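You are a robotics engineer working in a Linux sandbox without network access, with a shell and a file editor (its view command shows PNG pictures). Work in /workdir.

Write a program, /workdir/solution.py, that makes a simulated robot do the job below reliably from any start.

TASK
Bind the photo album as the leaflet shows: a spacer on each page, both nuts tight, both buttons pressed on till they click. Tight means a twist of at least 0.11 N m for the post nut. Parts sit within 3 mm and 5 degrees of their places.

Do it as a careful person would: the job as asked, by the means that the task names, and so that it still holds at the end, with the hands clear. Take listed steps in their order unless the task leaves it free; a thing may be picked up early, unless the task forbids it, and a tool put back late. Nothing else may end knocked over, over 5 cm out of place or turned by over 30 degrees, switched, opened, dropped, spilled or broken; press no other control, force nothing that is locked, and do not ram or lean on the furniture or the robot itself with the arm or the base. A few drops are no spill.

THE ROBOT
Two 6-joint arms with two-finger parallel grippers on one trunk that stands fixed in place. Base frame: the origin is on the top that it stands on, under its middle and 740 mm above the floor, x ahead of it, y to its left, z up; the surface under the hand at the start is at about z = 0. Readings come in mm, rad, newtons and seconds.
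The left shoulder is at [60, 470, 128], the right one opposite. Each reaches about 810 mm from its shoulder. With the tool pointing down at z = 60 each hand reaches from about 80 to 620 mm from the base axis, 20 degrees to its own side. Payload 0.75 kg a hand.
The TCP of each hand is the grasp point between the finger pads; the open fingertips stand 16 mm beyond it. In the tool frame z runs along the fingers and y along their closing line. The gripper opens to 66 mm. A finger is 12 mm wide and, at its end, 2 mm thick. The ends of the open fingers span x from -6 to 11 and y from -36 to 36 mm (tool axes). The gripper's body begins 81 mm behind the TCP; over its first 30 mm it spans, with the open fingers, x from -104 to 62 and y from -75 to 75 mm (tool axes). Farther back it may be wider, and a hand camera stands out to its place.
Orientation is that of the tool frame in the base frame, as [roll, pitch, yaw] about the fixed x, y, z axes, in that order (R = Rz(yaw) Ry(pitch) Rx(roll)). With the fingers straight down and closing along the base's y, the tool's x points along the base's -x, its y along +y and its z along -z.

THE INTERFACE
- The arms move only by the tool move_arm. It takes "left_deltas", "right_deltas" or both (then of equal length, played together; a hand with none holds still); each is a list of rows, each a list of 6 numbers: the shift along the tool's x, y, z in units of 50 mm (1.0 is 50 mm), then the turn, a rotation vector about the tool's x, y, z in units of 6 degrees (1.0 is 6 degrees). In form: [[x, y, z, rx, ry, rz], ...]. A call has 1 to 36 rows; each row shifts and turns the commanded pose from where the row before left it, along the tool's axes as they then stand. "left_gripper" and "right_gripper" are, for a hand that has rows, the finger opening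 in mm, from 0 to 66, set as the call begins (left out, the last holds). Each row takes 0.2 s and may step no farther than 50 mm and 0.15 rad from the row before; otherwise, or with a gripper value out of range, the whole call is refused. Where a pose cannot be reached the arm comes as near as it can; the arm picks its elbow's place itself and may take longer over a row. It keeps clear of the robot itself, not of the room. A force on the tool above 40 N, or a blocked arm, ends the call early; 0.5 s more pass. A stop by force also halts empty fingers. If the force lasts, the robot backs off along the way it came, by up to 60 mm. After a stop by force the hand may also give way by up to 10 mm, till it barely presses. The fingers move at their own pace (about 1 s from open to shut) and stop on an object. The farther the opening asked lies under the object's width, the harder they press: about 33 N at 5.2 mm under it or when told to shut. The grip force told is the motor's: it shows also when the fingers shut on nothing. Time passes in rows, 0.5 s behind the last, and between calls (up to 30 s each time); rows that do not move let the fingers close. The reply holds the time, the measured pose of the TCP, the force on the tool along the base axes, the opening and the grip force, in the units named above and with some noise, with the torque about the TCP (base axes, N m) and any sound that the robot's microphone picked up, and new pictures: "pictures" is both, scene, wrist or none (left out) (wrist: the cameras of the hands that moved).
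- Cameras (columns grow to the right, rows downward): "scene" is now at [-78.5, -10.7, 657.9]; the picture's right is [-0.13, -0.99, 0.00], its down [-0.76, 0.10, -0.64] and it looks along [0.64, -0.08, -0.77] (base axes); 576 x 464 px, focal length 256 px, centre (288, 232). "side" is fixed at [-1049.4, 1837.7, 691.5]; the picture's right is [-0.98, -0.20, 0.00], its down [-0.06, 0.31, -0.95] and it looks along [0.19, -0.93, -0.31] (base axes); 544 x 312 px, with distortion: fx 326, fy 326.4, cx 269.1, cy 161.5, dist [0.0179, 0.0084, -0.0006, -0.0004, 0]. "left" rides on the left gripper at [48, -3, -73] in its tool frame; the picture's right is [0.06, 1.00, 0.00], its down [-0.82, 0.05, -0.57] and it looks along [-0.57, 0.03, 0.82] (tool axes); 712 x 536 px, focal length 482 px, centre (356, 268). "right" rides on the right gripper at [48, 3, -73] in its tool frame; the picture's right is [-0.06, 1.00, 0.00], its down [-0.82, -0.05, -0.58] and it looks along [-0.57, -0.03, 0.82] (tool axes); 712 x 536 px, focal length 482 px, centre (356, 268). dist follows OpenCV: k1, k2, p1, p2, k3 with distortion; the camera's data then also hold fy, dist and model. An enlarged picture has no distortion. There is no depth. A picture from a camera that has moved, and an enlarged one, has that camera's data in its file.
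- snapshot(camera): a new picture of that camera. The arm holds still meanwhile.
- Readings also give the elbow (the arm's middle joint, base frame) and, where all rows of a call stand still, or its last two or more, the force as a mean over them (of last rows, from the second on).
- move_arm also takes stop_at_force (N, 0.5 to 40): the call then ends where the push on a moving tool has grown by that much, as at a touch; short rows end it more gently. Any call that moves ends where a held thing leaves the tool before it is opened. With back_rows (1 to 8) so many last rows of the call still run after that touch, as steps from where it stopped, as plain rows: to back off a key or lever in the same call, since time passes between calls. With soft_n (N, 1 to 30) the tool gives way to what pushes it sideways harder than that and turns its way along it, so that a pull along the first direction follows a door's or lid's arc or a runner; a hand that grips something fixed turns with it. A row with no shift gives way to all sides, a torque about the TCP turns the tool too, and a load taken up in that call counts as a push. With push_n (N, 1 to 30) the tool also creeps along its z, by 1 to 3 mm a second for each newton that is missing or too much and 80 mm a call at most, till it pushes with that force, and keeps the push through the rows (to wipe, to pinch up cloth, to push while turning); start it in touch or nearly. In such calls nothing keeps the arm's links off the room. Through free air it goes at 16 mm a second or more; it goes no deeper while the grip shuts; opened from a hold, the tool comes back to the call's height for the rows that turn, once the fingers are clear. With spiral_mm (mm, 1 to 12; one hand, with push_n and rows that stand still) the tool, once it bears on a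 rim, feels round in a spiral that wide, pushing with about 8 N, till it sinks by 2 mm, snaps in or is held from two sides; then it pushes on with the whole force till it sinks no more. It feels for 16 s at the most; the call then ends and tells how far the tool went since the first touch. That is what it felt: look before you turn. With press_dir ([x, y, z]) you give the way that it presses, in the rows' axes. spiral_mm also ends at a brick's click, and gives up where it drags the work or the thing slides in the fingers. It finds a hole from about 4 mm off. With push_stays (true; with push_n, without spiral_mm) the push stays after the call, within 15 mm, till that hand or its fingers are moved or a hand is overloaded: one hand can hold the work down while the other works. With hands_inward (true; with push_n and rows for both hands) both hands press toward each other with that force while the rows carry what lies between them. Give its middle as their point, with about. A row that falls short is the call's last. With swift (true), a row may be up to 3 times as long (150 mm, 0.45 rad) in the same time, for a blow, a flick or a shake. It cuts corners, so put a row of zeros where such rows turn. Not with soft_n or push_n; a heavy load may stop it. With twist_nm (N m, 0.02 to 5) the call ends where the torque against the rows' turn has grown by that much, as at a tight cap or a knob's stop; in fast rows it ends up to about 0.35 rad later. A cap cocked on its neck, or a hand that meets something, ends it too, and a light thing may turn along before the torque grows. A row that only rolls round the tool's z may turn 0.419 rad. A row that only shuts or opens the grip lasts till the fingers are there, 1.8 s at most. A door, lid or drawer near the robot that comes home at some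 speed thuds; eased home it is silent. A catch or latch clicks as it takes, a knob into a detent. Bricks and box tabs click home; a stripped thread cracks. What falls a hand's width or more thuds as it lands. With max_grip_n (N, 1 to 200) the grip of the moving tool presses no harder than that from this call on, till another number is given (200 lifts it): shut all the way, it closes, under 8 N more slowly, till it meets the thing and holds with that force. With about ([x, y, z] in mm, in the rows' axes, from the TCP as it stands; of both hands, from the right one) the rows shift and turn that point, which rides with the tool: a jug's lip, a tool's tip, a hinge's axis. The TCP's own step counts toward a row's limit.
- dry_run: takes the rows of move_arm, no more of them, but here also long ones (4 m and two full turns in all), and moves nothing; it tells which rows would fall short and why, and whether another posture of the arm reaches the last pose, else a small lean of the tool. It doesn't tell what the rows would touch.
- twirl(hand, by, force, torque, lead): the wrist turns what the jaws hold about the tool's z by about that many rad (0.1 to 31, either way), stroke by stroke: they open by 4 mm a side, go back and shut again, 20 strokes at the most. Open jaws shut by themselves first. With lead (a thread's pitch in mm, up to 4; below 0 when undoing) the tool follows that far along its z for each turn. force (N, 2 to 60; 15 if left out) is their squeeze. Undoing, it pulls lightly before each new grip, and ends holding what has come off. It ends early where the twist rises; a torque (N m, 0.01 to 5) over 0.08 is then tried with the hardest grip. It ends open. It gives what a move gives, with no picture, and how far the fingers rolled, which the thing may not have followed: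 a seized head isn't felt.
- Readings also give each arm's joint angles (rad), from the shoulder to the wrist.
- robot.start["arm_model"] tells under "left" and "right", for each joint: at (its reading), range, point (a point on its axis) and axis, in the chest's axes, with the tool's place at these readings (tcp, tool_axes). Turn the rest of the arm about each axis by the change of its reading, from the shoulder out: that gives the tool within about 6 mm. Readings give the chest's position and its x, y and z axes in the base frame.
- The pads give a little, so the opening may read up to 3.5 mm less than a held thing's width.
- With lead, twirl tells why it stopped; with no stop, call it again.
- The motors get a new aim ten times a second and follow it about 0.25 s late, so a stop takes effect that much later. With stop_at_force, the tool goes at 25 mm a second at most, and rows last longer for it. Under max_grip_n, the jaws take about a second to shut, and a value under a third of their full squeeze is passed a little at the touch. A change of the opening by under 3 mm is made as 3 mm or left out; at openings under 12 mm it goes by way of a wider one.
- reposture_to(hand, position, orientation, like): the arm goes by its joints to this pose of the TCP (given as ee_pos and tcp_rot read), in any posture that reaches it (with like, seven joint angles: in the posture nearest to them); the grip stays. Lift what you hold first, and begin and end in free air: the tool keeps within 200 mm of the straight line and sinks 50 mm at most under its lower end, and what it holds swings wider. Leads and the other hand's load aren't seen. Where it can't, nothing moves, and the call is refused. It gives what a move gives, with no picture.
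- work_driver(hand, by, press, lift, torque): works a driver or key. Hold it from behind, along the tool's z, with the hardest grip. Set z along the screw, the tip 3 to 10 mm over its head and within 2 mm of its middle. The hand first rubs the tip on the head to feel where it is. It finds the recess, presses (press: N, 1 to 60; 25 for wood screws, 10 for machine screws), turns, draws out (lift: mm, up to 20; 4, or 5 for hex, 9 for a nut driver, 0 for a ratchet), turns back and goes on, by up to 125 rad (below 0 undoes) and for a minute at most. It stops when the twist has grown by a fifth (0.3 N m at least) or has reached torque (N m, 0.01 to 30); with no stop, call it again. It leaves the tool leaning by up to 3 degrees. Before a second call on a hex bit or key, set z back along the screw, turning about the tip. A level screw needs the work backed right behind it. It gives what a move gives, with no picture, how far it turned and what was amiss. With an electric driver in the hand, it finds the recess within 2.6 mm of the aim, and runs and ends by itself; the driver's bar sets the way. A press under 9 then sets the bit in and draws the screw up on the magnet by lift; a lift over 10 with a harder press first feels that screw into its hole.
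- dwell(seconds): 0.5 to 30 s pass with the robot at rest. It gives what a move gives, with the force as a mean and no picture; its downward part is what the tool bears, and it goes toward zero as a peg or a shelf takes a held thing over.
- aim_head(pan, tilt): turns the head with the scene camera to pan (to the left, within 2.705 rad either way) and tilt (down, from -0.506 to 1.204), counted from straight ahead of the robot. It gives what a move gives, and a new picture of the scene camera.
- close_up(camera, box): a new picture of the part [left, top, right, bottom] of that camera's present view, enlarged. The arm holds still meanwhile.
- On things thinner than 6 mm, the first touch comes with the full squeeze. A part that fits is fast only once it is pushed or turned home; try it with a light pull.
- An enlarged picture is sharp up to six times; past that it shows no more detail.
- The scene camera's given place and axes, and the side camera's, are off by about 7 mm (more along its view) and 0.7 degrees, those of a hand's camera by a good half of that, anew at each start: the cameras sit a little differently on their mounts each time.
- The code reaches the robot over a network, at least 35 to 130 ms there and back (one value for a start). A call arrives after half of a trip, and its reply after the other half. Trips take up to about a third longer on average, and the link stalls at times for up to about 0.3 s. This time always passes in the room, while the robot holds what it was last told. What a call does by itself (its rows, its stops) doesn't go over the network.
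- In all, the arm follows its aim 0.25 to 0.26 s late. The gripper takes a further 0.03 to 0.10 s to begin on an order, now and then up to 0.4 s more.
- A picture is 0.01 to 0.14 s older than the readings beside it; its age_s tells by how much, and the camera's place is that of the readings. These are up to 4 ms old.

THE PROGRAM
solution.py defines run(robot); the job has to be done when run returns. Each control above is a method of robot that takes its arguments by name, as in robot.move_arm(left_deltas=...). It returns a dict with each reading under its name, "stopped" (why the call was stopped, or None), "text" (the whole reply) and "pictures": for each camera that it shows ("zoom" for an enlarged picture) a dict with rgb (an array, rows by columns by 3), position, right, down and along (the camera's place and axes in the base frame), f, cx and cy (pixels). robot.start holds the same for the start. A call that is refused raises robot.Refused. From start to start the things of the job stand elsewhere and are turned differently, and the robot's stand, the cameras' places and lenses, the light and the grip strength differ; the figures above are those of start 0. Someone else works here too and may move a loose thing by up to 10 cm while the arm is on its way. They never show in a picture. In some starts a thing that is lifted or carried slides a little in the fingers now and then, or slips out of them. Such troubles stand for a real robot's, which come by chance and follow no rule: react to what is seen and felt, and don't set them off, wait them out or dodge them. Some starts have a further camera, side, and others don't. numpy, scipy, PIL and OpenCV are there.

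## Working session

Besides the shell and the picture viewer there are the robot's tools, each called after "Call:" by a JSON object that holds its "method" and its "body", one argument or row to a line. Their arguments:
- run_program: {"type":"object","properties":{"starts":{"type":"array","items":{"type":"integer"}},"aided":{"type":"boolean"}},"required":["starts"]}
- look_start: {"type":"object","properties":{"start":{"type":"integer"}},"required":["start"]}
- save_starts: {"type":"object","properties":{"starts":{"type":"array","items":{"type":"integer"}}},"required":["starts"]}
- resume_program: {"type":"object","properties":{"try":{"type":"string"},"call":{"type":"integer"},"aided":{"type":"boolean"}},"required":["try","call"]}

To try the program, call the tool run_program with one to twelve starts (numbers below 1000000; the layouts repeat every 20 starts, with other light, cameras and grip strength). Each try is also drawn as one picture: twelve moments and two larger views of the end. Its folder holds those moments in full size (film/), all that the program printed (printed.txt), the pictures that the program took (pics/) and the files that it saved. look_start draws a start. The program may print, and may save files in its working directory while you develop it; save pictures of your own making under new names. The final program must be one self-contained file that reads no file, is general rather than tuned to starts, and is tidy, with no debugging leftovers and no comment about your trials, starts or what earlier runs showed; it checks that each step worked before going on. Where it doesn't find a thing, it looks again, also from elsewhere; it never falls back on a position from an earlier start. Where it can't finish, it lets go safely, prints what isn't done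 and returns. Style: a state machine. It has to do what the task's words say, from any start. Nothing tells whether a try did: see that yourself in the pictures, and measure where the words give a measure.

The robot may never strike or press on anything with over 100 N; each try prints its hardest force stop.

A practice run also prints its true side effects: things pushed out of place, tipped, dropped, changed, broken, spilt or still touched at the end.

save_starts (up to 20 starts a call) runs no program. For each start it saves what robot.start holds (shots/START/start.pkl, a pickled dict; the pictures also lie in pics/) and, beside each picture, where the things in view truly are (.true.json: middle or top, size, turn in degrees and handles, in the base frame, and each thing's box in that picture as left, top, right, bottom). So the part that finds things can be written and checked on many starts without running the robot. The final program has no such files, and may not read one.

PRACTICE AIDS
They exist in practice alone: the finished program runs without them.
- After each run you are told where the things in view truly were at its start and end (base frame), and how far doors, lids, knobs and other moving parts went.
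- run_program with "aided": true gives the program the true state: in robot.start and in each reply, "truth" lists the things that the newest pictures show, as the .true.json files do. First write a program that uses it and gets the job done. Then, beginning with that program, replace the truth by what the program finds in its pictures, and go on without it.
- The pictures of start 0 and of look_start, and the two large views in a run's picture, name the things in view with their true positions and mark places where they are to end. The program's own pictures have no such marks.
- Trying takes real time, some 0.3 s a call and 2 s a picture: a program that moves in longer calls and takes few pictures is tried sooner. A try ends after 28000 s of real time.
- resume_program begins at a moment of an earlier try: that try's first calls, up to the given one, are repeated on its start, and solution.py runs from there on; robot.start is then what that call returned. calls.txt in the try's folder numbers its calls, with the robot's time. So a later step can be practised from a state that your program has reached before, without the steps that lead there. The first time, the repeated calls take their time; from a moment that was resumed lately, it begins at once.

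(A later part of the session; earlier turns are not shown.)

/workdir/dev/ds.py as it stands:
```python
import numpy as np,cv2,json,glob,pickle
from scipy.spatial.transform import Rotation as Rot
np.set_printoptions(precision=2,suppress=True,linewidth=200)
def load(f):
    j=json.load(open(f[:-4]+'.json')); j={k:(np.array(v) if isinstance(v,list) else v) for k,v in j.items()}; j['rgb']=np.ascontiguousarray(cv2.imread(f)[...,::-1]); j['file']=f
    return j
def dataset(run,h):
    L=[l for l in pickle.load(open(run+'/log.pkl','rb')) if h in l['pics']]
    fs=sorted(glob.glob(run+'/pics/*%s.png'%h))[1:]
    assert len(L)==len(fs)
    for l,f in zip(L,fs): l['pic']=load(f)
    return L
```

```bash
cd /workdir && cat src/10_geom.py src/20_shapes.py src/30_vision.py
```

```text
"""Binds the photo album: pages and spacers, the front cover, two nuts and two buttons.

Lengths are in mm and angles in rad. A pose is a 4 x 4 matrix in the base frame.
"""
import itertools
from dataclasses import dataclass

import cv2
import numpy as np
from numpy.linalg import inv, norm
from scipy.ndimage import gaussian_filter1d
from scipy.optimize import least_squares
from scipy.spatial.transform import Rotation

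DEG = np.pi / 180
UP = np.array([0.0, 0.0, 1.0])


class Setback(Exception):
    """A step has not worked."""


# ---------------------------------------------------------------- poses

def pose_of(position=(0, 0, 0), rotation=np.eye(3)):
    pose = np.eye(4)
    pose[:3, :3], pose[:3, 3] = rotation, position
    return pose


def rotation_of(vector):
    return cv2.Rodrigues(np.asarray(vector, float))[0]


def rotvec_of(rotation):
    return Rotation.from_matrix(rotation[:3, :3]).as_rotvec()


def shift(x=0, y=0, z=0):
    return pose_of((x, y, z))


def turn(x=0, y=0, z=0):
    return pose_of(rotation=rotation_of((x, y, z)))


def step_pose(step):
    """The pose of six numbers: a shift and a rotation vector."""
    return pose_of(step[:3], rotation_of(step[3:]))


def step_between(a, b):
    """The six numbers that lead from pose a to pose b, in the axes of a."""
    relative = inv(a) @ b
    return np.r_[relative[:3, 3], rotvec_of(relative)]


def apply(pose, points):
    return np.asarray(points, float) @ pose[:3, :3].T + pose[:3, 3]


def nearest_rotation(matrix):
    u, _, vt = np.linalg.svd(matrix)
    return u @ vt


def level(position, yaw=0.0):
    """The pose of a thing that lies flat."""
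    return pose_of(position) @ turn(z=yaw)


def pointing_down(position, yaw):
    """The pose of a tool with its fingers straight down and its x along the given bearing."""
    return level(position, yaw) @ np.diag([1.0, -1.0, -1.0, 1.0])


def yaw_of(pose):
    return np.arctan2(pose[1, 0], pose[0, 0])


def tilt_of(pose):
    return np.arccos(np.clip(pose[2, 2], -1, 1))


def wrapped(angle):
    return (angle + np.pi) % (2 * np.pi) - np.pi


def spread(across, height, tilt, yaw):
    """Standard deviations of the six numbers of a step."""
    return np.array([across, across, height, tilt * DEG, tilt * DEG, yaw * DEG], float)


# ---------------------------------------------------------------- the things

COLOURS = {
    'white': (215, 207, 190), 'slate': (75, 75, 73), 'wood': (190, 166, 130), 'black': (35, 33, 31),
    'red': (166, 50, 52), 'orange': (210, 122, 45), 'yellow': (203, 160, 42), 'green': (87, 140, 72),
    'purple': (100, 65, 125), 'teal': (58, 146, 144), 'kraft': (155, 123, 82), 'brass': (208, 170, 76),
}
HOLE_X, HOLE_Y = 60.0, 22.0     # the holes and posts, from the middle of a page
STUD_X, STUD_Y = 58.0, -11.0    # the studs, from the middle of the cover
BACK_Z, POST_Z = 22.0, 60.0     # heights of the back cover's face and of the post tips
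BOARD_Z, RACK_Z = 8.0, 16.5     # heights of the boards and of the racks on them


def edge_row(point, outward, span, white=False, facing=(-1, 1), key=False):
    """One place on an edge.

    outward leads off the thing's colour (off white, if white), span is half of the stretch that is
    read, and the edge shows while the sine at which it faces the camera lies within facing. Key
    places are those that fix where the thing is along its length.
    """
    return np.r_[point, outward, span * np.cross(outward, UP), white, facing, key]


def rectangle(x, y, z, half_x, half_y, sign=1, pitch=7.0, **kind):
    rows = []
    for side in (1, -1):
        for u in np.linspace(4 - half_x, half_x - 4, int(2 * half_x / pitch)):
            rows.append(edge_row((x + u, y + side * half_y, z), (0, side * sign, 0), 2.5, **kind))
        for v in np.linspace(4 - half_y, half_y - 4, max(3, int(2 * half_y / pitch))):
            rows.append(edge_row((x + side * half_x, y + v, z), (side * sign, 0, 0), 2.0, **kind))
    return rows


def circle(x, y, z, radius, count, sign=1, **kind):
    ways = [np.array([np.cos(a), np.sin(a), 0]) for a in np.arange(count) * 2 * np.pi / count]
    return [edge_row((x, y, z) + radius * way, sign * way, 0.12 * radius, **kind) for way in ways]


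class Shape:
    """The edges of a thing and its coloured face; the origin is the middle of that face."""

    def __init__(self, rows, covers, length, width, height):
        rows = np.array(rows)
        self.points, self.outward, self.span = rows[:, 0:3], rows[:, 3:6], rows[:, 6:9]
        self.white, self.facing, self.key = rows[:, 9] > 0, rows[:, 10:12], rows[:, 12] > 0
        self.covers, self.length, self.width, self.height = covers, length, width, height
        self.round = length == width
        x, y = np.meshgrid(np.arange(-84, 85, 2.0), np.arange(-28, 29, 2.0))
        inner = np.all([covers(x + dx, y + dy) for dx in (-1.5, 1.5) for dy in (-1.5, 1.5)], axis=0)
        self.face = np.c_[x[inner], y[inner], 0 * x[inner]]

    def distance(self, x, y):
        """How far points lie outside the outline."""
        if self.round:
            return np.hypot(x, y) - self.width / 2
        return np.maximum(abs(x) - self.length / 2, abs(y) - self.width / 2)


def within(x, y, half_x, half_y):
    return (abs(x) <= half_x) & (abs(y) <= half_y)


def punched(half_width, hole_y):
    rows = rectangle(0, 0, 0, 85, half_width, pitch=5, facing=(-1, 0.08))
    for side in (1, -1):
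        rows += circle(side * HOLE_X, hole_y, 0, 3.0, 24, sign=-1, facing=(-1, 0.1), key=True)
    return rows


def photos():
    rows = []
    for x in (-54, 0, 54):
        rows += rectangle(x, -6.5, 3, 24, 18.5, pitch=9, white=True)
        rows += rectangle(x, -6.5, 3, 22.5, 17, pitch=9, sign=-1, white=True)
    return rows


BACK = Shape(rectangle(0, 0, 0, 85, 29, pitch=5), lambda x, y: within(x, y, 85, 29), 170, 58, 4.0)
PAGE = Shape(punched(29, HOLE_Y) + photos(),
             lambda x, y: within(x, y, 85, 29) & ~within(x, y + 6.5, 78, 18.5), 170, 58, 2.0)
COVER = Shape(punched(29, HOLE_Y) + rectangle(0, -7, 0, 32, 12, pitch=4, white=True),
              lambda x, y: within(x, y, 85, 29) & ~within(x, y + 7, 32, 12), 170, 58, 4.0)
SPACER = Shape(punched(7, 0), lambda x, y: within(x, y, 85, 7), 170, 14, 3.0)
NUT = Shape(circle(0, 0, 0, 9.75, 36) + circle(0, 0, -10, 9.75, 36, facing=(0.2, 1))
            + circle(0, 0, 0, 2.7, 16, sign=-1, key=True),
            lambda x, y: (np.hypot(x, y) <= 10) & (np.hypot(x, y) > 2.7), 20, 20, 13.0)
BUTTON = Shape(circle(0, 0, 0, 13, 48, facing=(-1, 0.1)) + circle(0, 0, -4, 13, 48, facing=(0.1, 1)),
               lambda x, y: np.hypot(x, y) <= 13, 26, 26, 10.0)

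# ---------------------------------------------------------------- seeing

def tone(rgb):
    """Colours as two logarithmic ratios and a lightly weighted brightness."""
    log = np.log(np.asarray(rgb, np.float32) + 12)
    return np.stack([log[..., 0] - log[..., 1], log[..., 2] - log[..., 1], 0.35 * log.mean(-1)], -1)


def camera_pose(picture):
    axes = np.c_[picture['right'], picture['down'], picture['along']]
    return pose_of(picture['position'], nearest_rotation(axes))


class View:
    """A picture with the pose of its camera, its colour cast and the parts that the fingers hide."""

    def __init__(self, picture, pose, cast=np.zeros(3)):
        self.rgb = np.asarray(picture['rgb'], np.float32)
        self.pose, self.cast, self.focal = pose, cast, float(picture['f'])
        self.centre = np.array([picture['cx'], picture['cy']], float) - 0.5
        self.clear = np.ones(self.rgb.shape[:2], np.float32)

    def project(self, points):
        local = apply(inv(self.pose), points)
        return self.centre + self.focal * local[..., :2] / np.maximum(local[..., 2:], 1.0)

    @staticmethod
    def read(image, pixels):
        grid = np.clip(pixels, -9, 9999).reshape(len(pixels), -1, 2).astype(np.float32)
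        values = cv2.remap(image, grid, None, cv2.INTER_LINEAR)
        return values.reshape(pixels.shape[:-1] + image.shape[2:])

    def shows(self, pixels):
        return self.read(self.clear, pixels) > 0.99

    def hide(self, points):
        outline = cv2.convexHull(self.project(points).round().astype(np.int32))
        cv2.fillConvexPoly(self.clear, outline, 0)

    def expected(self, colour):
        return tone(COLOURS[colour]) + self.cast

    def tone_at(self, points):
        """The middling tone at those of the points that show, or None."""
        pixels = self.project(points)
        pixels = pixels[self.shows(pixels)]
        return tone(np.median(self.read(self.rgb, pixels), 0)) if len(pixels) > 5 else None


@dataclass
class Sighting:
    pose: np.ndarray
    support: float = 0.0        # share of the edges in view that were found where they belong
    count: int = 0              # how many these are
    keys: float = 0.0           # that share among the key edges
    off_colour: float = 9.0
    information: np.ndarray = None


def trace_edges(view, shape, pose, ink, radius):
    """Looks across each edge of the shape, radius pixels either way.

    Gives the rows in view, for each the pixel of its edge and the normal there, and which were found.
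    """
    points = apply(pose, shape.points)
    outward, span = shape.outward @ pose[:3, :3].T, shape.span @ pose[:3, :3].T
    to_eye = view.pose[:3, 3] - points
    facing = (outward * to_eye).sum(1) / norm(to_eye, axis=1)
    pixels = view.project(points)
    along = view.project(points + span) - pixels
    rows = np.flatnonzero((facing >= shape.facing[:, 0]) & (facing <= shape.facing[:, 1])
                          & view.shows(pixels + along) & view.shows(pixels - along))
    if len(rows) == 0:
        return rows, pixels[rows], pixels[rows], rows > 0
    pixels, along = pixels[rows], along[rows]
    normal = along[:, ::-1] * (-1, 1) / norm(along, axis=1)[:, None]
    normal *= np.sign(((view.project(points[rows] + 0.1 * outward[rows]) - pixels) * normal).sum(1))[:, None]
    offsets = np.arange(-radius - 3, radius + 3.01, 0.5)
    lines = pixels[:, None] + offsets[:, None] * normal[:, None]
    profile = np.median(view.read(view.rgb, lines[:, :, None] + np.linspace(-1, 1, 7)[:, None] * along[:, None, None]), 2)
    slope = norm(gaussian_filter1d(profile ** 2 / 255, 1.6, axis=1, order=1), axis=2)
    inks = np.where(shape.white[rows, None], view.expected('white'), ink)
    foreign = norm(tone(profile) - inks[:, None], axis=2)
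    inner, outer = np.roll(foreign, 4, 1), np.roll(foreign, -4, 1)
    visible = view.shows(lines)
    score = slope * np.exp(-(inner / 0.35) ** 2 - 0.5 * (offsets / radius) ** 2) * (outer > inner + 0.02)
    score *= (slope >= np.roll(slope, 1, 1)) & (slope > np.roll(slope, -1, 1))
    score *= np.roll(visible, 5, 1) & np.roll(visible, -5, 1) & (abs(offsets) <= radius)
    each, best = np.arange(len(rows)), score.argmax(1).clip(1, len(offsets) - 2)
    before, peak, after = (slope[each, best + k] for k in (-1, 0, 1))
    offset = offsets[best] - 0.15 + 0.25 * (before - after) / np.minimum(before - 2 * peak + after, -1e-6)
    return rows, pixels + offset[:, None] * normal, normal, score[each, best] > 0.8


def edge_errors(view, pose, points, pixels, normals):
    """Distances in pixels of the projected points from their edges, and their slopes by a step of the pose."""
    to_camera = inv(view.pose) @ pose
    local = apply(to_camera, points)
    depth = np.maximum(local[:, 2:], 1.0)
    errors = ((view.centre + view.focal * local[:, :2] / depth - pixels) * normals).sum(1)
    pull = np.c_[normals, -(normals * local[:, :2] / depth).sum(1)] * view.focal / depth @ to_camera[:3, :3]
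    return errors, np.c_[pull, np.cross(points, pull)]


def fit_shape(view, shape, colour, guess, sigma, reach=3.0):
    """Fits the shape's edges to the picture, from a guess that is good to about reach mm."""
    pose, noise = guess, 0.4
    radius = np.clip(reach * view.focal / norm(guess[:3, 3] - view.pose[:3, 3]), 3, 60)
    for radius in [radius * 0.6 ** k for k in range(7) if radius * 0.6 ** k > 3] + [3, 2.5]:
        seen = view.tone_at(apply(pose, shape.face))
        if seen is None:
            return Sighting(guess)
        rows, pixels, normals, found = trace_edges(view, shape, pose, seen, radius)
        if found.sum() < 10:
            return Sighting(guess)
        for scale in np.array([2, 1.4, 1, 1, 1]) * max(radius / 8, noise):
            errors, slopes = edge_errors(view, pose, shape.points[rows], pixels, normals)
            weights = found * (1 + shape.key[rows]) / (scale ** 2 + errors ** 2)
            information = slopes.T @ (slopes * weights[:, None])
            pull = slopes.T @ (weights * errors) + step_between(guess, pose) / sigma ** 2
            pose = pose @ step_pose(-np.linalg.solve(information + np.diag(sigma ** -2), pull))
    good, keys = found & (abs(errors) < 1.2), shape.key[rows]
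    return Sighting(pose, good.mean(), good.sum(), good[keys].mean() if keys.any() else 1.0,
                    norm(seen - view.expected(colour)), information)


def propose(views, shape, colour, low, high, z, yaws, most):
    """Poses at height z, between the corners low and high, where the thing's colour has its outline."""
    cell = 1.0 if shape.round else 1.5
    reach = int((np.hypot(shape.length, shape.width) / 2 + 6) / cell)
    xs, ys = (np.arange(low[i] - reach * cell, high[i] + reach * cell, cell) for i in (0, 1))
    grid = np.stack(np.meshgrid(xs, ys, [z], indexing='ij'), -1)[:, :, 0]
    likeness, seen = np.zeros((2,) + grid.shape[:2], np.float32)
    for view in views:
        pixels = view.project(grid)
        blur = max(0.3, 0.5 * cell * view.focal / norm(view.pose[:3, 3] - grid.mean((0, 1))))
        apart = norm(tone(view.read(cv2.GaussianBlur(view.rgb, (0, 0), blur), pixels)) - view.expected(colour), axis=2)
        shows = view.shows(pixels)
        likeness += shows * (np.exp(-(apart / (0.2 if colour in ('kraft', 'white') else 0.4)) ** 2) - 0.35)
        seen += shows
    likeness /= np.maximum(seen, 1)
    u, v = cell * np.mgrid[-reach:reach + 1, -reach:reach + 1]
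    scores = []
    for yaw in yaws:
        x, y = u * np.cos(yaw) + v * np.sin(yaw), v * np.cos(yaw) - u * np.sin(yaw)
        face = shape.covers(x, y)
        rest = ~face & (shape.distance(x, y) < 6)
        kernel = (face / face.sum() - rest / rest.sum()).astype(np.float32)
        if shape is SPACER:
            from_hole = np.hypot(abs(x) - HOLE_X, y)
            hole, rim = from_hole < 3, (from_hole > 4) & (from_hole < 6.5)
            kernel += 0.3 * (rim / rim.sum() - hole / hole.sum())
        scores.append(cv2.filter2D(likeness, -1, kernel, borderType=cv2.BORDER_CONSTANT)[reach:-reach, reach:-reach])
    best, which = np.max(scores, 0), np.argmax(scores, 0)
    grid, proposals = grid[reach:-reach, reach:-reach], []
    while len(proposals) < most and best.max() > 0.1:
        at = np.unravel_index(best.argmax(), best.shape)
        pose = level(grid[at], yaws[which[at]])
        proposals.append((float(best[at]), pose))
        local = apply(inv(pose), grid)
        best[shape.distance(1.5 * local[..., 0], local[..., 1]) < 8] = 0
    return proposals
```

```bash
cd /workdir && cat src/40_body.py src/50_arm.py
```

```text
# ---------------------------------------------------------------- what the arm's readings mean

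JOINTS = [0, 1, 3, 4, 5, 6]


class Chain:
    """The arm's kinematics as its readings have them."""

    def __init__(self, start, hand):
        model = start['arm_model'][hand]
        chest = pose_of(start['chest position'], nearest_rotation(np.array(start['chest axes'], float).T))
        self.zero, self.limits = np.array(model['at'])[JOINTS], np.array(model['range'])[JOINTS]
        self.points = apply(chest, np.array(model['point'])[JOINTS])
        axes = np.array(model['axis'])[JOINTS] @ chest[:3, :3].T
        self.axes = axes / norm(axes, axis=1)[:, None]
        self.tool = chest @ pose_of(model['tcp'], nearest_rotation(np.array(model['tool_axes']).T))

    def forward(self, angles):
        """The tool's pose, and the points and axes of the joints."""
        pose, points, axes = np.eye(4), [], []
        for point, axis, angle in zip(self.points, self.axes, angles - self.zero):
            points.append(apply(pose, point))
            axes.append(pose[:3, :3] @ axis)
            rotation = rotation_of(axis * angle)
            pose = pose @ pose_of(point - rotation @ point, rotation)
        return pose @ self.tool, np.array(points), np.array(axes)

    def inverse(self, goal, angles, forward=None):
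        """The joint angles, near the given ones, that bring the tool to the goal; None if there are none."""
        for _ in range(40):
            pose, points, axes = (forward or self.forward)(angles)
            jacobian = np.r_[np.cross(axes, pose[:3, 3] - points).T, axes.T]
            error = np.r_[goal[:3, 3] - pose[:3, 3], rotvec_of(goal[:3, :3] @ pose[:3, :3].T)]
            change = np.linalg.lstsq(jacobian, error, rcond=None)[0]
            if abs(change).max() < 1e-6:
                return angles
            angles = angles + change * min(1.0, 0.3 / abs(change).max())
        return None


class Calibration:
    """Where the fingers and the camera truly are at given readings.

    Its numbers are the joints' offsets (6), their sag under weight (4), the error of the camera's
    mount (6) and of the arm's foot (5).
    """
    PRIOR = np.r_[0.03, 0.008, 0.01, 0.05, 0.035, 0.04, [0.003] * 4, [5.0] * 3, [0.005] * 3, 15.0, 15.0, 1.5, 0.004, 0.004]

    def __init__(self, chain, mount):
        self.chain, self.nominal_mount = chain, mount
        self.numbers = np.zeros(len(self.PRIOR))

    def forward(self, angles):
        pose, points, axes = self.chain.forward(angles)
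        levers = np.cross(axes, apply(pose, (0, 0, -120)) - points)[1:5, 2] / (-400, -300, -80, -80)
        errors = self.numbers[:6] + np.r_[0, self.numbers[6:10] * levers, 0]
        foot = self.chain.points[0]
        moved = pose_of(foot) @ step_pose(np.r_[self.numbers[16:21], 0]) @ pose_of(-foot)
        pose, points, axes = self.chain.forward(angles + errors)
        return moved @ pose, points, axes

    def tool(self, angles):
        return self.forward(angles)[0]

    @property
    def mount(self):
        return step_pose(self.numbers[10:16]) @ self.nominal_mount

    def camera(self, angles):
        return self.tool(angles) @ self.mount


# ---------------------------------------------------------------- one arm

PLAY = np.array([4.5, 12.0, 7.0, 2.5, 1.5, 3.5]) * 1e-3     # half of each joint's dead band from friction
TIP = np.array([3.5, 0.0, 16.0])                            # the middle of the fingertips in the tool frame
OPEN = 66.0
WRIST = 200.0       # from the wrist's middle to the TCP
TOUCH = 6.0         # N upward on the tool that is more than friction
FINGER = np.array([(-3, -0.5, 17.5), (10, -0.5, 17.5), (10, 3, 17.5), (-6, 0, -2), (13, 0, -2), (-24, 4.5, -50),
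                   (27, 4, -50), (27, 45, -40), (-24, 70, -55)])    # a finger's hull, from its pad


class Arm:
    """Moves one hand to true poses, against the lag and friction of its joints."""

    def __init__(self, robot, hand):
        self.robot, self.hand = robot, hand
        self.side = 1 if hand == 'left' else -1
        self.chain = Chain(robot.start, hand)
        self.foot = self.chain.points[0]
        self.take(robot.start)
        self.command = self.read_pose
        self.calibration = Calibration(self.chain, inv(self.read_pose) @ camera_pose(robot.start['pictures'][hand]))
        self.bias = np.zeros(6)
        self.cast = np.zeros(3)

    def take(self, reply):
        """Takes the readings of a reply."""
        self.reply = reply
        rotation = Rotation.from_euler('xyz', reply[self.hand + '_tcp_rot']).as_matrix()
        self.read_pose = pose_of(reply[self.hand + '_ee_pos'], rotation)
        coarse = np.array(reply[self.hand + '_joint angles'])[JOINTS]
        fine = self.chain.inverse(self.read_pose, coarse)
        self.angles = coarse if fine is None else fine
        self.width, self.force = reply[self.hand + '_gripper_width'], np.array(reply[self.hand + '_wrist_force'])

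    @property
    def pose(self):
        return self.calibration.tool(self.angles)

    def bearing(self, position):
        return np.arctan2(position[1] - self.foot[1], position[0] - self.foot[0])

    def angles_for(self, goal):
        """The readings at which the tool is truly at the goal; None if it is out of easy reach."""
        bearing = self.bearing(goal[:3, 3])
        seed = np.array([-self.side * bearing, 0.4, 1.3, 0, 1.44, self.side * wrapped(yaw_of(goal) - bearing - np.pi)])
        angles = self.calibration.chain.inverse(goal, seed, self.calibration.forward)
        margin = np.array([0.1, 0.05, 0.22, 0.1, 0.08, 0.08])
        if angles is None or np.any(angles < self.chain.limits[:, 0] + margin) or np.any(angles > self.chain.limits[:, 1] - margin):
            return None
        return angles

    def path(self, end, pace):
        """Commanded poses up to the end pose, swinging round the arm's foot with the wrist inside its range."""
        def polar(pose):
            bearing = self.bearing(pose[:3, 3])
            twist = rotvec_of(inv(pointing_down((0, 0, 0), bearing + np.pi)) @ pose)
            return np.r_[bearing, norm(pose[:2, 3] - self.foot[:2]), pose[2, 3], twist]

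        def cartesian(p):
            position = np.r_[self.foot[:2] + p[1] * np.array([np.cos(p[0]), np.sin(p[0])]), p[2]]
            return pointing_down(position, p[0] + np.pi) @ turn(*p[3:])

        a, b = polar(self.command), polar(end)
        for count in itertools.count(1):
            shares = np.arange(count + 1) / count
            shares = 0.5 * shares + 0.25 * (1 - np.cos(np.pi * shares))
            poses = [cartesian(a + share * (b - a)) for share in shares]
            steps = np.array([step_between(p, q) for p, q in zip(poses, poses[1:])])
            if norm(steps[:, :3], axis=1).max() <= pace and norm(steps[:, 3:], axis=1).max() <= 0.145:
                return steps

    def play(self, steps, grip=None, **options):
        """Plays steps of the commanded pose; tells why the robot stopped early, or None."""
        if grip is not None:
            options[self.hand + '_gripper'] = float(np.clip(grip, 0, OPEN))
        for first in range(0, len(steps), 36):
            part = np.asarray(steps[first:first + 36], float)
            rows = (part / np.repeat([50, 6 * DEG], 3)).tolist()
            self.take(self.robot.move_arm(**{self.hand + '_deltas': rows}, **options))
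            if self.reply['stopped'] or any('out of reach' in key for key in self.reply):
                self.anchor()
                return self.reply['stopped'] or 'out of reach'
            for step in part:
                self.command = self.command @ step_pose(step)
        return None

    def anchor(self):
        """Reckons the commanded pose anew, after the robot has changed it by itself."""
        measured = 'commanded pose is now the measured' in self.reply['text']
        self.command = self.read_pose if measured else self.chain.forward(self.angles + self.bias)[0]

    def drive(self, angles, pace=40.0, rest=0, grip=None, **options):
        """Brings the joints to these readings, and learns from where they come to rest."""
        before = self.angles
        way = np.sign(angles - before) * (abs(angles - before) > 6e-4)
        aim = angles + self.bias + 0.85 * way * PLAY
        steps = np.r_[self.path(self.chain.forward(aim)[0], pace), np.zeros((rest, 6))]
        stopped = self.play(steps, grip, **options)
        if not stopped:
            lag = aim - self.angles
            moved = way * (self.angles - before) > 1.5e-3
            self.bias += 0.6 * moved * (lag - way * PLAY - self.bias)
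            self.bias += 0.8 * (np.clip(self.bias, lag - PLAY, lag + PLAY) - self.bias)
        return stopped

    def move(self, goal, **options):
        angles = self.angles_for(goal)
        if angles is None:
            raise Setback('a place is out of the %s hand\'s reach' % self.hand)
        return self.drive(angles, **options)

    def sink(self, goal, point, depth, gain=0.5, pace=3.5, **options):
        """One step of a steady descent, which also steers the point of the tool over its place at the goal.

        No big joint has to reverse for this: what is amiss across the arm is taken out by the wrist.
        """
        pose = self.pose
        miss = apply(goal, point) - apply(pose, point)
        outward = level((0, 0, 0), self.bearing(pose[:3, 3]))
        along, across, _ = miss @ outward[:3, :3]
        wrist = pose_of(apply(self.command, (0, 0, -WRIST)))
        swing = turn(*outward[:3, 0] * across / WRIST) @ turn(z=gain * wrapped(yaw_of(goal) - yaw_of(pose)))
        end = pose_of(apply(outward, (gain * along, 0, -depth))) @ wrist @ swing @ inv(wrist) @ self.command
        count = max(1, round(depth / pace))
        return self.play([step_between(self.command, end) / count] * count, **options)

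    def descend(self, goal, point, slack):
        """Comes down on the goal from above, until the point is within slack of its height."""
        for count in range(12):
            height = apply(self.pose, point)[2] - apply(goal, point)[2]
            if height < slack or (count and self.force[2] > TOUCH):
                break
            self.sink(goal, point, np.clip(height / 2.5, min(height, 3.0), 7.0), 0.5 if count else 0.9)

    def miss(self, goal, points):
        """How far, at the most, these points of the tool frame lie beside their places at the goal."""
        return norm((apply(self.pose, points) - apply(goal, points))[..., :2], axis=-1).max()

    def grip(self, opening, rows=5, **options):
        return self.play(np.zeros((rows, 6)), opening, **options)

    def view(self):
        """The picture of the last reply, as a view."""
        view = View(self.reply['pictures'][self.hand], self.calibration.camera(self.angles), self.cast)
        for side in (1, -1):
            view.hide(apply(self.pose, (FINGER + (0, self.width / 2, 0)) * (1, side, 1)))
        return view

    def look(self, goal=None, **options):
        if goal is None:
            self.play(np.zeros((2, 6)), pictures='wrist', **options)
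        else:
            self.move(goal, rest=2, pictures='wrist', **options)
        if self.hand not in self.reply.get('pictures', {}):
            self.take(self.robot.snapshot(camera=self.hand))
        return self.view()

    def calibrate(self, records, album):
        """Fits the calibration to sightings of the back cover, which lies at the pose album."""
        def residuals(scaled):
            self.calibration.numbers = scaled * Calibration.PRIOR
            return np.concatenate([scaled] + [weight @ step_between(self.calibration.camera(angles) @ seen, album)
                                              for angles, seen, weight in records])

        result = least_squares(residuals, self.calibration.numbers / Calibration.PRIOR, loss='soft_l1', f_scale=3)
        return residuals(result.x)[len(result.x):].reshape(-1, 6)
```

```bash
cd /workdir && cat dev/p2.py dev/wrap.py dev/mkres.py
```

```text
def keep(name,**k): _pk.dump(k,open(name+'.pkl','wb'))
def calibrate(arm,album):
    s=arm.side; records=[]; yaw=yaw_of(album)+(np.pi if s>0 else 0)
    base=lambda along,across,z,y=0: pointing_down(apply(album,(-s*along,across,z)),yaw+s*y*DEG)
    for goal in [base(90,0,125),base(95,-10,135,40),base(95,0,110)@turn(y=-0.3),base(85,-25,135)@turn(y=0.3),base(90,0,115)@turn(x=0.3),base(90,0,115)@turn(x=-0.3),base(60,-45,150,90),base(90,10,135,-35),base(70,10,85)]:
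        if arm.angles_for(goal) is None: D('skip view'); continue
        v=arm.look(goal,grip=OPEN); wide=not records
        p=propose([v],BACK,'white',album[:2,3]-40,album[:2,3]+40,BACK_Z,yaw_of(album)+np.arange(-9,10,3)*DEG,1)
        f=fit_shape(v,BACK,'white',p[0][1],spread(10,10,6,6),10 if wide else 4)
        D(arm.hand,'tray',f.support,f.count,f.off_colour,fmt(step_between(album,f.pose)))
        if f.support>.75 and f.count>55:
            cov=inv(f.information+1e-6*np.eye(6))+np.diag(spread(.06,.06,.04,.04)**2)
            records.append((arm.angles,inv(v.pose)@f.pose,np.linalg.cholesky(inv(cov)).T)); e=arm.calibrate(records,album)
    D('calib',norm(e,axis=1),np.degrees(arm.calibration.numbers[:6]),fmt(arm.calibration.numbers[10:16]),arm.calibration.numbers[16:19])
def park(arm):
    p=arm.pose; p[2,3]=max(p[2,3],130); arm.move(pointing_down(p[:3,3],yaw_of(p))) if arm.angles_for(pointing_down(p[:3,3],yaw_of(p))) is not None else None
    arm.move(pointing_down((250,arm.side*330,190),np.pi))
def grasp_pose(part,shape,sgn,below=3.5):
    return part@shift(sgn*48,0,16-shape.height-below)@pointing_down((0,0,0),0 if sgn>0 else np.pi)
def sheet(arm,album,shape,colour,guess,top):
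    sgn=-arm.side if shape is not SPACER else -1
    wide=OPEN if shape is not SPACER else 26
    v=arm.look(shift(z=75)@grasp_pose(guess,shape,sgn)@shift(8),grip=OPEN)
    p=propose([v],shape,colour,guess[:2,3]-14,guess[:2,3]+14,guess[2,3],yaw_of(guess)+np.arange(-6,7,2)*DEG,1)
    f=fit_shape(v,shape,colour,p[0][1],spread(3,1.5,1,3)); D(colour,arm.hand,'far',p[0][0],f.support,f.count,f.keys,f.off_colour,fmt(step_between(guess,f.pose)))
    v=arm.look(shift(z=28)@grasp_pose(level(f.pose[:3,3],yaw_of(f.pose)),shape,sgn),grip=wide)
    g=fit_shape(v,shape,colour,f.pose,spread(2,1,.5,1),2); D('near',g.support,g.count,g.keys,g.off_colour,fmt(step_between(f.pose,g.pose)))
    part=level(g.pose[:3,3],yaw_of(g.pose)); goal=grasp_pose(part,shape,sgn)
    for h in(14,7,0,0,0):
        arm.nudge(shift(z=h)@goal); e=fmt(step_between(shift(z=h)@goal,arm.pose)); D('  down',h,e)
        if h==0 and e[2]>-1.5: break
    arm.grip(shape.width-3.5); D('shut',arm.width,arm.reply[arm.hand+'_gripper_force'],fmt(step_between(goal,arm.pose)))
    held=inv(arm.pose)@part
    arm.move(shift(z=20)@goal,pace=8); arm.move(shift(z=80)@goal,pace=25)
    def inhand(v,held,tag):
        f=fit_shape(v,shape,colour,arm.pose@held,spread(2,1,1.5,2),2.5); new=inv(arm.pose)@f.pose
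        D(tag,f.support,f.count,f.keys,fmt(step_between(held,new)),'w',arm.width); return new
    seat=album@shift(0,22 if shape is SPACER else 0,38+shape.height)
    if shape is SPACER and arm.side<0: seat=seat@turn(z=np.pi)
    arm.move(shift(z=36)@seat@inv(held)); v=arm.look(shift(z=16)@seat@inv(held),pace=10); held=inhand(v,held,'over')
    hy=0 if shape is SPACER else 22
    def err(): return (apply(arm.pose,holes)-apply(goal,holes))
    for attempt in range(8):
        holes=apply(held,[(sgn*60,hy,-shape.height),(-sgn*60,hy,-shape.height)]); goal=seat@inv(held)
        for i in range(10):
            h=err()[:,2].min()
            if 1<h<6 and arm.miss(goal,holes)<.8: break
            arm.nudge(shift(z=max(3.5,h/2))@goal,holes[0]); D('  align',err().ravel())
        for depth in(6,9,12):
            arm.nudge(shift(z=-depth)@goal,holes[0],free=False); D('  push',err().ravel(),arm.force)
            if err()[:,2].max()<-3 or arm.force[2]>4.5: break
        if err()[:,2].max()<-2:
            held=inhand(arm.look(),held,'in'); holes=apply(held,[(sgn*60,hy,-shape.height),(-sgn*60,hy,-shape.height)]); goal=seat@inv(held); D('  holes',err().ravel())
            if err()[:,2].max()<-1.5: break
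        D('STALL'); arm.move(shift(z=7-err()[:,2].min())@arm.pose,pace=5); held=inhand(arm.look(),held,'again')
    low=top+(5 if shape is SPACER else 2)-apply(goal,TIP)[2]
    for i in range(3):
        if err()[0,2]<low+2.5: break
        arm.nudge(shift(z=low)@goal,holes[0],pace=6,free=i>0); D('  lower',low,err().ravel(),arm.force)
        if arm.force[2]>6: break
    arm.grip(wide); p=arm.pose
    arm.move(shift(z=25)@p,pace=8); v=arm.look(shift(z=70)@p@shift(15),grip=OPEN)
    want=shift(z=top-60)@seat; f=fit_shape(v,shape,colour,want,spread(2,3,3,1),3); D('placed',f.support,f.count,f.keys,fmt(step_between(want,f.pose)))
def run(robot):
    arms={h:Arm(robot,h) for h in('left','right')}; T=robot.start['truth']
    for a in arms.values(): a.take(robot.last); park(a)
    p=robot.aim_head(pan=0,tilt=.9)['pictures']['scene']; v=View(p,camera_pose(p))
    P=propose([v],BACK,'white',(200,-200),(500,200),BACK_Z,np.arange(-110,-69,5)*DEG,1); g=fit_shape(v,BACK,'white',P[0][1],spread(5,.1,.05,5),6)
    album=level(np.r_[g.pose[:2,3],BACK_Z],yaw_of(g.pose)); D('album',album[:3,3],yaw_of(album)/DEG)
    true=min([(375,-30),(375,20),(325,20)],key=lambda c:norm(album[:2,3]-c)); E=album@inv(level(np.r_[true,BACK_Z],-np.pi/2))
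    for a in arms.values(): a.take(robot.last); calibrate(a,album); park(a)
    def find(name,left): return sorted([t for t in T if t['name'] in name and (t['centre'][1]>0)==left],key=lambda t:(t['centre'][0] if 'spacer strip' not in name else abs(t['centre'][1])))
    pg=('album page','front cover'); L,R=find(pg,True),find(pg,False); SL,SR=find(('spacer strip',),True),find(('spacer strip',),False)
    seq=[('right',PAGE,'red',R[1]),('right',SPACER,'kraft',SR[0]),('left',PAGE,'orange',L[0]),('left',SPACER,'kraft',SL[0]),('left',PAGE,'yellow',L[2]),('left',SPACER,'kraft',SL[1]),
         ('right',PAGE,'green',R[0]),('right',SPACER,'kraft',SR[1]),('left',PAGE,'purple',L[1]),('left',SPACER,'kraft',SL[2]),('right',COVER,'teal',R[2])]
    top=BACK_Z; last=None
    keep('cal',album=album,E=E,**{h:(a.calibration.numbers,a.bias,a.command,a.calibration.nominal_mount) for h,a in arms.items()})
    for h,sh,c,t in seq:
        if last and last!=h: park(arms[last])
        last=h; arms[h].take(robot.last)
        sheet(arms[h],album,sh,c,E@level(t['centre'][:2]+[RACK_Z+sh.height],t['yaw']*DEG),top); top+=sh.height
    park(arms[last])
    keep('cal',album=album,E=E,**{h:(a.calibration.numbers,a.bias,a.command,a.calibration.nominal_mount) for h,a in arms.items()})

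# ---- development wrapper
import pickle as _pk, traceback as _tb, time as _time
np.set_printoptions(precision=2,suppress=True,linewidth=220)
_LOG=open('dbg.txt','w'); _CALLS=[]
def D(*a): print('[%d]'%len(_CALLS),*[round(x,2) if isinstance(x,(float,np.floating)) else x for x in a],file=_LOG,flush=True)
def fmt(s): return np.r_[s[:3],np.degrees(s[3:])]
class _Spy:
    def __init__(s,r): s._r=r; s.start=r.start; s.Refused=r.Refused; s.last=r.start
    def __getattr__(s,n):
        f=getattr(s._r,n)
        def g(**k):
            r=f(**k); s.last=r
            _CALLS.append((n,k,{a:b for a,b in r.items() if a!='pictures'}))
            odd={a:b for a,b in r.items() if not a.startswith(('left','right','chest','head')) and a not in('clock','text','pictures','truth') and b is not None}
            if odd: D('  reply',n,odd)
            return r
        return g
_run=run
def run(robot):
    try: _run(_Spy(robot))
    except Exception: D(_tb.format_exc()); print(_tb.format_exc()[-700:])
    finally: _pk.dump(_CALLS,open('calls.pkl','wb'))
# usage: mkres.py run program.py [state.pkl] -> solution.py with the start's model and the saved state inlined
import sys,pickle,base64,glob,json
run,prog=sys.argv[1:3]; st=int(run.split('start')[1])
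start=pickle.load(open('shots/%d/start.pkl'%st,'rb'))
for p in start['pictures'].values(): p.pop('rgb')
cal=pickle.load(open('runs/%s/%s'%(run,sys.argv[3] if len(sys.argv)>3 else 'cal.pkl'),'rb'))
truth=json.load(open('shots/%d/pics/000_scene.true.json'%st))['things']
blob=base64.b64encode(pickle.dumps((start,cal,truth))).decode()
src=''.join(open(f).read() for f in sorted(glob.glob('src/[1-5]*.py')))
src+='''
import pickle as _pk,base64 as _b
START,CAL,TRUTH=_pk.loads(_b.b64decode(%r))
def restore(robot):
    now=robot.start; robot.start=START; arms={h:Arm(robot,h) for h in('left','right')}
    for h,a in arms.items(): a.calibration.numbers,a.bias,a.command,_=CAL[h]; a.take(now)
    return arms
def keep(name,arms,**k): _pk.dump(dict(CAL,**k,**{h:(a.calibration.numbers,a.bias,a.command,a.calibration.nominal_mount) for h,a in arms.items()}),open(name+'.pkl','wb')); D('KEPT',name)
'''%blob
open('solution.py','w').write(src+open(prog).read()+open('dev/wrap.py').read())
compile(open('solution.py').read(),'s','exec')
```

```bash
cd /workdir && cat dev/n7.py; echo ------; cat dev/lib.py dev/mont.py dev/replay.py
```

```text
def park(arm):
    p=arm.pose; p[2,3]=max(p[2,3],130); arm.move(pointing_down(p[:3,3],yaw_of(p))) if arm.angles_for(pointing_down(p[:3,3],yaw_of(p))) is not None else None
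    arm.move(pointing_down((250,arm.side*330,190),np.pi))
def F(tag,f,g): D(tag,f.support,f.count,f.keys,f.off_colour,fmt(step_between(g,f.pose))); return f.pose
def S(a,tag): D(tag,'F',a.force,'T',np.array(a.reply[a.hand+'_wrist_torque']),'w',a.width,a.reply[a.hand+'_gripper_force'],'q6',a.angles[5])
def pick(a,shape,colour,c,deep):
    g=pointing_down(c,a.bearing(c)+np.pi); part=level(c)
    a.move(shift(z=110)@g,grip=40)
    for h in(70,28):
        v=a.look(shift(z=h)@g); part=level(F('see',fit_shape(v,shape,colour,part,spread(3,.5,.5,1),4),part)[:3,3]); g=pointing_down(part[:3,3]+(0,0,16-deep),yaw_of(g))
    pt=np.array([0,0,16-deep]); a.descend(g,pt,1); D('down',fmt(step_between(g,a.pose))); a.grip(shape.width-4.5); S(a,'shut'); D(fmt(step_between(g,a.pose)))
    held=inv(a.pose)@part; a.move(shift(z=25)@g,pace=10); a.move(shift(z=90)@g); return held
def run(robot):
    arms=restore(robot); album,E=CAL['album'],CAL['E']; a=arms['left']
    t=[t for t in TRUTH if t['name']=='post nut'][0]
    held=pick(a,NUT,'brass',np.r_[apply(E,t['centre'])[:2],21],10)
    post=apply(album,(-60,22,38))+(0,-1,0); yaw=a.bearing(post)+np.pi
    g=pointing_down(post+(0,0,19),yaw); a.move(shift(z=35)@g); v=a.look(shift(z=18)@g,pace=10)
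    held=inv(a.pose)@F('inhand',fit_shape(v,NUT,'brass',a.pose@held,spread(1.5,.5,2,1),2),a.pose@held); pt=apply(held,(0,0,-13)); D('pt',pt)
    g=pointing_down(post,yaw)@shift(*-pt); err=lambda:apply(a.pose,pt)-post
    a.descend(shift(z=3)@g,pt,1.5); D('above',err())
    for k in range(6):
        a.sink(g,pt,3); D('push',err()); S(a,'')
        if a.force[2]>6: break
    def nut(tag):
        v=a.look(); D(tag,[(t['name'][:5],t['centre'],t['yaw'],t['tilt'],t['foot_top_z']) for t in a.reply['truth'] if t['name'] in('post nut','front cover') and t['centre'][2]>40])
    twist=lambda:wrapped(yaw_of(a.pose)-yaw)
    def said(): D('   said',[l for l in a.reply['text'].split('\n') if not l.startswith(('right','chest','head','left_','clock','left joints'))],a.reply.get('left_mean force'))
    tight=False; tip=np.array([0,0,16.]); post=post+(0,1,0)
    off=lambda:apply(a.pose,tip)-post
    def regrip():
        a.play([[0,0,-3.5,0,0,0]]*2+[[0,0,0,0,0,-(2.7-twist())/13]]*13,34); D('back %.2f'%twist(),off())
        g=pointing_down(np.r_[post[:2],56+16],yaw_of(a.pose))
        if off()[2]<2 or norm(off()[:2])>3: a.move(shift(z=10)@g); D('  up',off())
        a.descend(g,tip,1.5); D('  at',off())
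    for k in range(9):
        by=twist()+2.7; n=int(np.ceil(by/.41))
        st=a.play([[0]*6]*(3 if k else 0)+[[0,0,0,0,0,by/n]]*n,16.5,twist_nm=.12,push_n=5); a.anchor(); S(a,'turned %.2f'%twist()); D('   ',off()); said()
        nut('stroke')
        if st: break
        regrip()
    for tw,grip in((.12,15.5),(.2,15.5),(.3,15.5),(.3,0),(.6,0)):
        if twist()<-2: regrip()
        st=a.play([[0]*6]*3+[[0,0,0,0,0,.04]]*15,grip,twist_nm=tw,push_n=5); a.anchor(); S(a,'tight %.2f %.2f'%(tw,twist())); D('   ',off()); said(); nut('   ')
    a.grip(36); a.play([[0,0,-10,0,0,0]]*4); park(a)
------
import glob,os,sys
_d=os.path.dirname(os.path.abspath(__file__))
for _f in sorted(glob.glob(_d+'/../src/[1-8]*.py')): exec(compile(open(_f).read(),_f,'exec'))
from ds import load,dataset,pickle,json
def draw(view,shape,pose,im=None,col=(0,255,0),k=1):
    if im is None:
        im=view.rgb[...,::-1].astype('u1').copy(); im[view.clear<.5]=im[view.clear<.5]//2+np.array([60,0,0],'u1')
        if k!=1: im=cv2.resize(im,None,fx=k,fy=k,interpolation=cv2.INTER_CUBIC)
    for u in (view.project(apply(pose,shape.points))+.5)*k-.5:
        if abs(u).max()<9000: cv2.circle(im,(int(u[0]*16),int(u[1]*16)),16,col,-1,cv2.LINE_AA,4)
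    return im
def tile(ims,cols,w=None,out='v/a.png'):
    if w: ims=[cv2.resize(i,(w,int(w*ims[0].shape[0]/ims[0].shape[1])),interpolation=cv2.INTER_AREA) for i in ims]
    ims=list(ims)
    while len(ims)%cols: ims.append(0*ims[0])
    cv2.imwrite(out,np.vstack([np.hstack(ims[i:i+cols]) for i in range(0,len(ims),cols)]))
def fmt(s): return np.r_[s[:3],np.degrees(s[3:])]
import sys,cv2,numpy as np
# usage: mont.py out cols width files...
out,cols,w=sys.argv[1],int(sys.argv[2]),int(sys.argv[3]); ims=[]
for f in sys.argv[4:]:
    im=cv2.imread(f); im=cv2.resize(im,(w,int(w*0.753)),interpolation=cv2.INTER_AREA); cv2.putText(im,f.split('/')[-1][:-4],(4,16),0,0.5,(0,255,255),1); ims.append(im)
while len(ims)%cols: ims.append(0*ims[0])
cv2.imwrite(out,np.vstack([np.hstack(ims[i:i+cols]) for i in range(0,len(ims),cols)]))
from lib import *
def replay(run):
    """yields (call number, hand, arm, picture) with the calibration that the run ended with"""
    st=int(run.split('start')[1]); d='runs/'+run
    calls=pickle.load(open(d+'/calls.pkl','rb')); cal=pickle.load(open(d+'/cal.pkl','rb'))
    class R: pass
    R.start=pickle.load(open('shots/%d/start.pkl'%st,'rb'))
    arms={h:Arm(R,h) for h in('left','right')}
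    fs={h:sorted(glob.glob(d+'/pics/*%s.png'%h),key=lambda f:int(f.split('/')[-1].split('_')[0]))[1:] for h in arms}
    for h,a in arms.items(): a.calibration.numbers=cal[h][0]
    for i,(n,k,r) in enumerate(calls,1):
        for h,a in arms.items():
            if (h+'_deltas' in k and k.get('pictures') in('wrist','both')) or (n=='snapshot' and k.get('camera')==h):
                r=dict(r); r['pictures']={h:load(fs[h].pop(0))}; a.take(r); yield i,h,a,r['pictures'][h]
```

```bash
cd /workdir && cat runs/018_start18/dbg.txt | cut -c1-330; ls runs/018_start18
```

```text
[2] see 1.0 56 1.0 0.06 [-2.29 -0.33 -0.97  0.05 -0.32  0.  ]
[3] see 1.0 60 1.0 0.01 [ 0.31 -0.43 -0.68 -0.04 -0.61  0.01]
[10] down [ 0.71 -0.55  0.94  0.62 -0.04 -0.01]
[11] shut F [-0.4  0.1  4.4] T [ 0.06 -0.11  0.04] w 19.2 17.9 q6 -0.05
[11] [ 1.02 -0.7   1.36  0.74 -0.03  0.06]
[15] inhand 0.79 37 0.56 0.12 [-0.38 -0.52  0.01 -0.07 -0.67  0.  ]
[15] pt [-0.99  0.35 17.63]
[21] above [ 0.04 -0.47  3.02]
[22] push [-0.28 -0.18 -0.28]
[22]  F [ 5.3 -7.1  0.9] T [0.08 0.08 0.06] w 19.2 18.3 q6 -0.01
[23] push [ 0.27 -0.48 -2.86]
[23]  F [ 5.6 -7.7  0.1] T [0.03 0.08 0.08] w 19.2 18.1 q6 -0.01
[24] push [ 0.49  0.11 -5.54]
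[24]  F [  8.  -10.4   3.3] T [0.07 0.14 0.07] w 19.2 18.4 q6 -0.01
[25] push [ 0.59  0.11 -5.53]
[25]  F [ 7.3 -8.7  4.6] T [ 0.09  0.17 -0.08] w 19.2 18.3 q6 -0.01
[26] push [ 0.66  0.03 -5.63]
[26]  F [ 5.6 -5.3  4.4] T [ 0.    0.04 -0.09] w 19.2 18.0 q6 -0.01
[27] push [ 0.56  0.03 -5.63]
[27]  F [ 4.9 -3.5  5.8] T [ 0.16  0.06 -0.05] w 19.2 18.1 q6 -0.01
[28] turned -2.69 F [ 2.7 -1.7  6.4] T [-0.02 -0.05  0.04] w 19.2 13.5 q6 -2.69
[28]     [ 0.08 -0.92 -5.2 ]
[28]    said [] None
[29] stroke [('front', [375.0, -31.0, 51.0], -90.0, 0, [46.0, 56.0]), ('post ', [397.0, 30.0, 61.0], 89.0, 0, [55.0, 68.0])]
[30] back 2.68 [-1.46 -0.31 -4.8 ]
[31]   up [-2.8   1.46 -4.38]
[31]   at [-2.8   1.46 -4.38]
[32] turned -2.70 F [0.1 1.  5.3] T [ 0.14 -0.03  0.09] w 18.9 12.5 q6 -2.71
[32]     [-1.52  0.17 -8.22]
[32]    said [] None
[33] stroke [('front', [375.0, -31.0, 51.0], -90.0, 0, [46.0, 56.0]), ('post ', [397.0, 29.0, 60.0], 145.0, 0, [54.0, 67.0])]
[34] back 2.68 [-0.46  1.03 -8.5 ]
[35]   up [-2.07  2.93 -7.55]
[35]   at [-2.07  2.93 -7.55]
[36] turned -2.70 F [-8.   9.7  3.9] T [-0.1  -0.01  0.13] w 19.2 12.2 q6 -2.71
[36]     [-3.15  0.79 -9.89]
[36]    said [] None
[37] stroke [('front', [376.0, -30.0, 51.0], -91.0, 0, [46.0, 56.0]), ('post ', [398.0, 29.0, 60.0], -152.0, 0, [53.0, 66.0])]
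[38] back 2.69 [-1.92 -0.25 -8.63]
[39]   up [-0.49 -1.27 -0.24]
[42]   at [ 1.03 -0.09 -6.61]
[43]   reply move_arm {'stopped': 'stopped in row 17 (left hand): the torque grew by the amount asked; the commanded pose is now the measured one', 'stopped in row 17 (left hand)': 'the torque grew by the amount asked; the commanded pose is now the measured one'}
[43] turned -2.37 F [-2.1  2.3 -0.4] T [ 0.04  0.   -0.09] w 19.2 13.0 q6 -2.38
[43]     [-2.46 -0.38 -9.1 ]
[43]    said ['stopped in row 17 (left hand): the torque grew by the amount asked; the commanded pose is now the measured one'] None
[44] stroke [('front', [375.0, -30.0, 51.0], -90.0, 0, [46.0, 56.0]), ('post ', [398.0, 30.0, 59.0], -75.0, 0, [53.0, 66.0])]
[45] back 2.69 [-4.15 -0.41 -6.16]
[46]   up [ 0.43 -6.14 30.18]
[54]   at [ 0.08  0.09 -4.02]
[55] tight 0.12 2.10 F [-6.   7.4  7. ] T [0.04 0.2  0.09] w 18.9 17.1 q6 2.09
[55]     [ 0.83 -0.64 -4.95]
[55]    said [] None
[56]     [('front', [376.0, -30.0, 51.0], -90.0, 0, [46.0, 56.0]), ('post ', [398.0, 29.0, 59.0], -108.0, 0, [53.0, 66.0])]
[57] tight 0.20 1.51 F [-0.3  0.1  8. ] T [0.22 0.21 0.08] w 19.2 16.5 q6 1.49
[57]     [ 1.13 -0.97 -5.27]
[57]    said [] None
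[58]     [('front', [376.0, -30.0, 51.0], -90.0, 0, [46.0, 56.0]), ('post ', [398.0, 29.0, 59.0], -143.0, 0, [52.0, 65.0])]
[59] tight 0.30 0.90 F [-0.1  0.   6.7] T [0.2  0.1  0.09] w 19.2 16.2 q6 0.88
[59]     [ 1.45 -1.3  -5.67]
[59]    said [] None
[60]     [('front', [376.0, -30.0, 51.0], -90.0, 0, [46.0, 56.0]), ('post ', [398.0, 29.0, 59.0], -178.0, 0, [52.0, 65.0])]
[61] tight 0.30 0.31 F [-0.3  1.6  7. ] T [0.09 0.14 0.09] w 18.6 33.1 q6 0.29
[61]     [ 1.3  -1.51 -6.05]
[61]    said [] None
[62]     [('front', [376.0, -30.0, 51.0], -90.0, 0, [46.0, 56.0]), ('post ', [398.0, 29.0, 59.0], 148.0, 0, [52.0, 65.0])]
[63] tight 0.60 -0.29 F [-0.5  1.   6.6] T [0.02 0.22 0.05] w 18.4 32.2 q6 -0.31
[63]     [ 0.85 -1.83 -6.18]
[63]    said [] None
[64]     [('front', [376.0, -30.0, 51.0], -90.0, 0, [46.0, 56.0]), ('post ', [398.0, 29.0, 59.0], 113.0, 0, [52.0, 65.0])]
calls.pkl
calls.txt
dbg.txt
film
film.png
pics
printed.txt
solution.py
```

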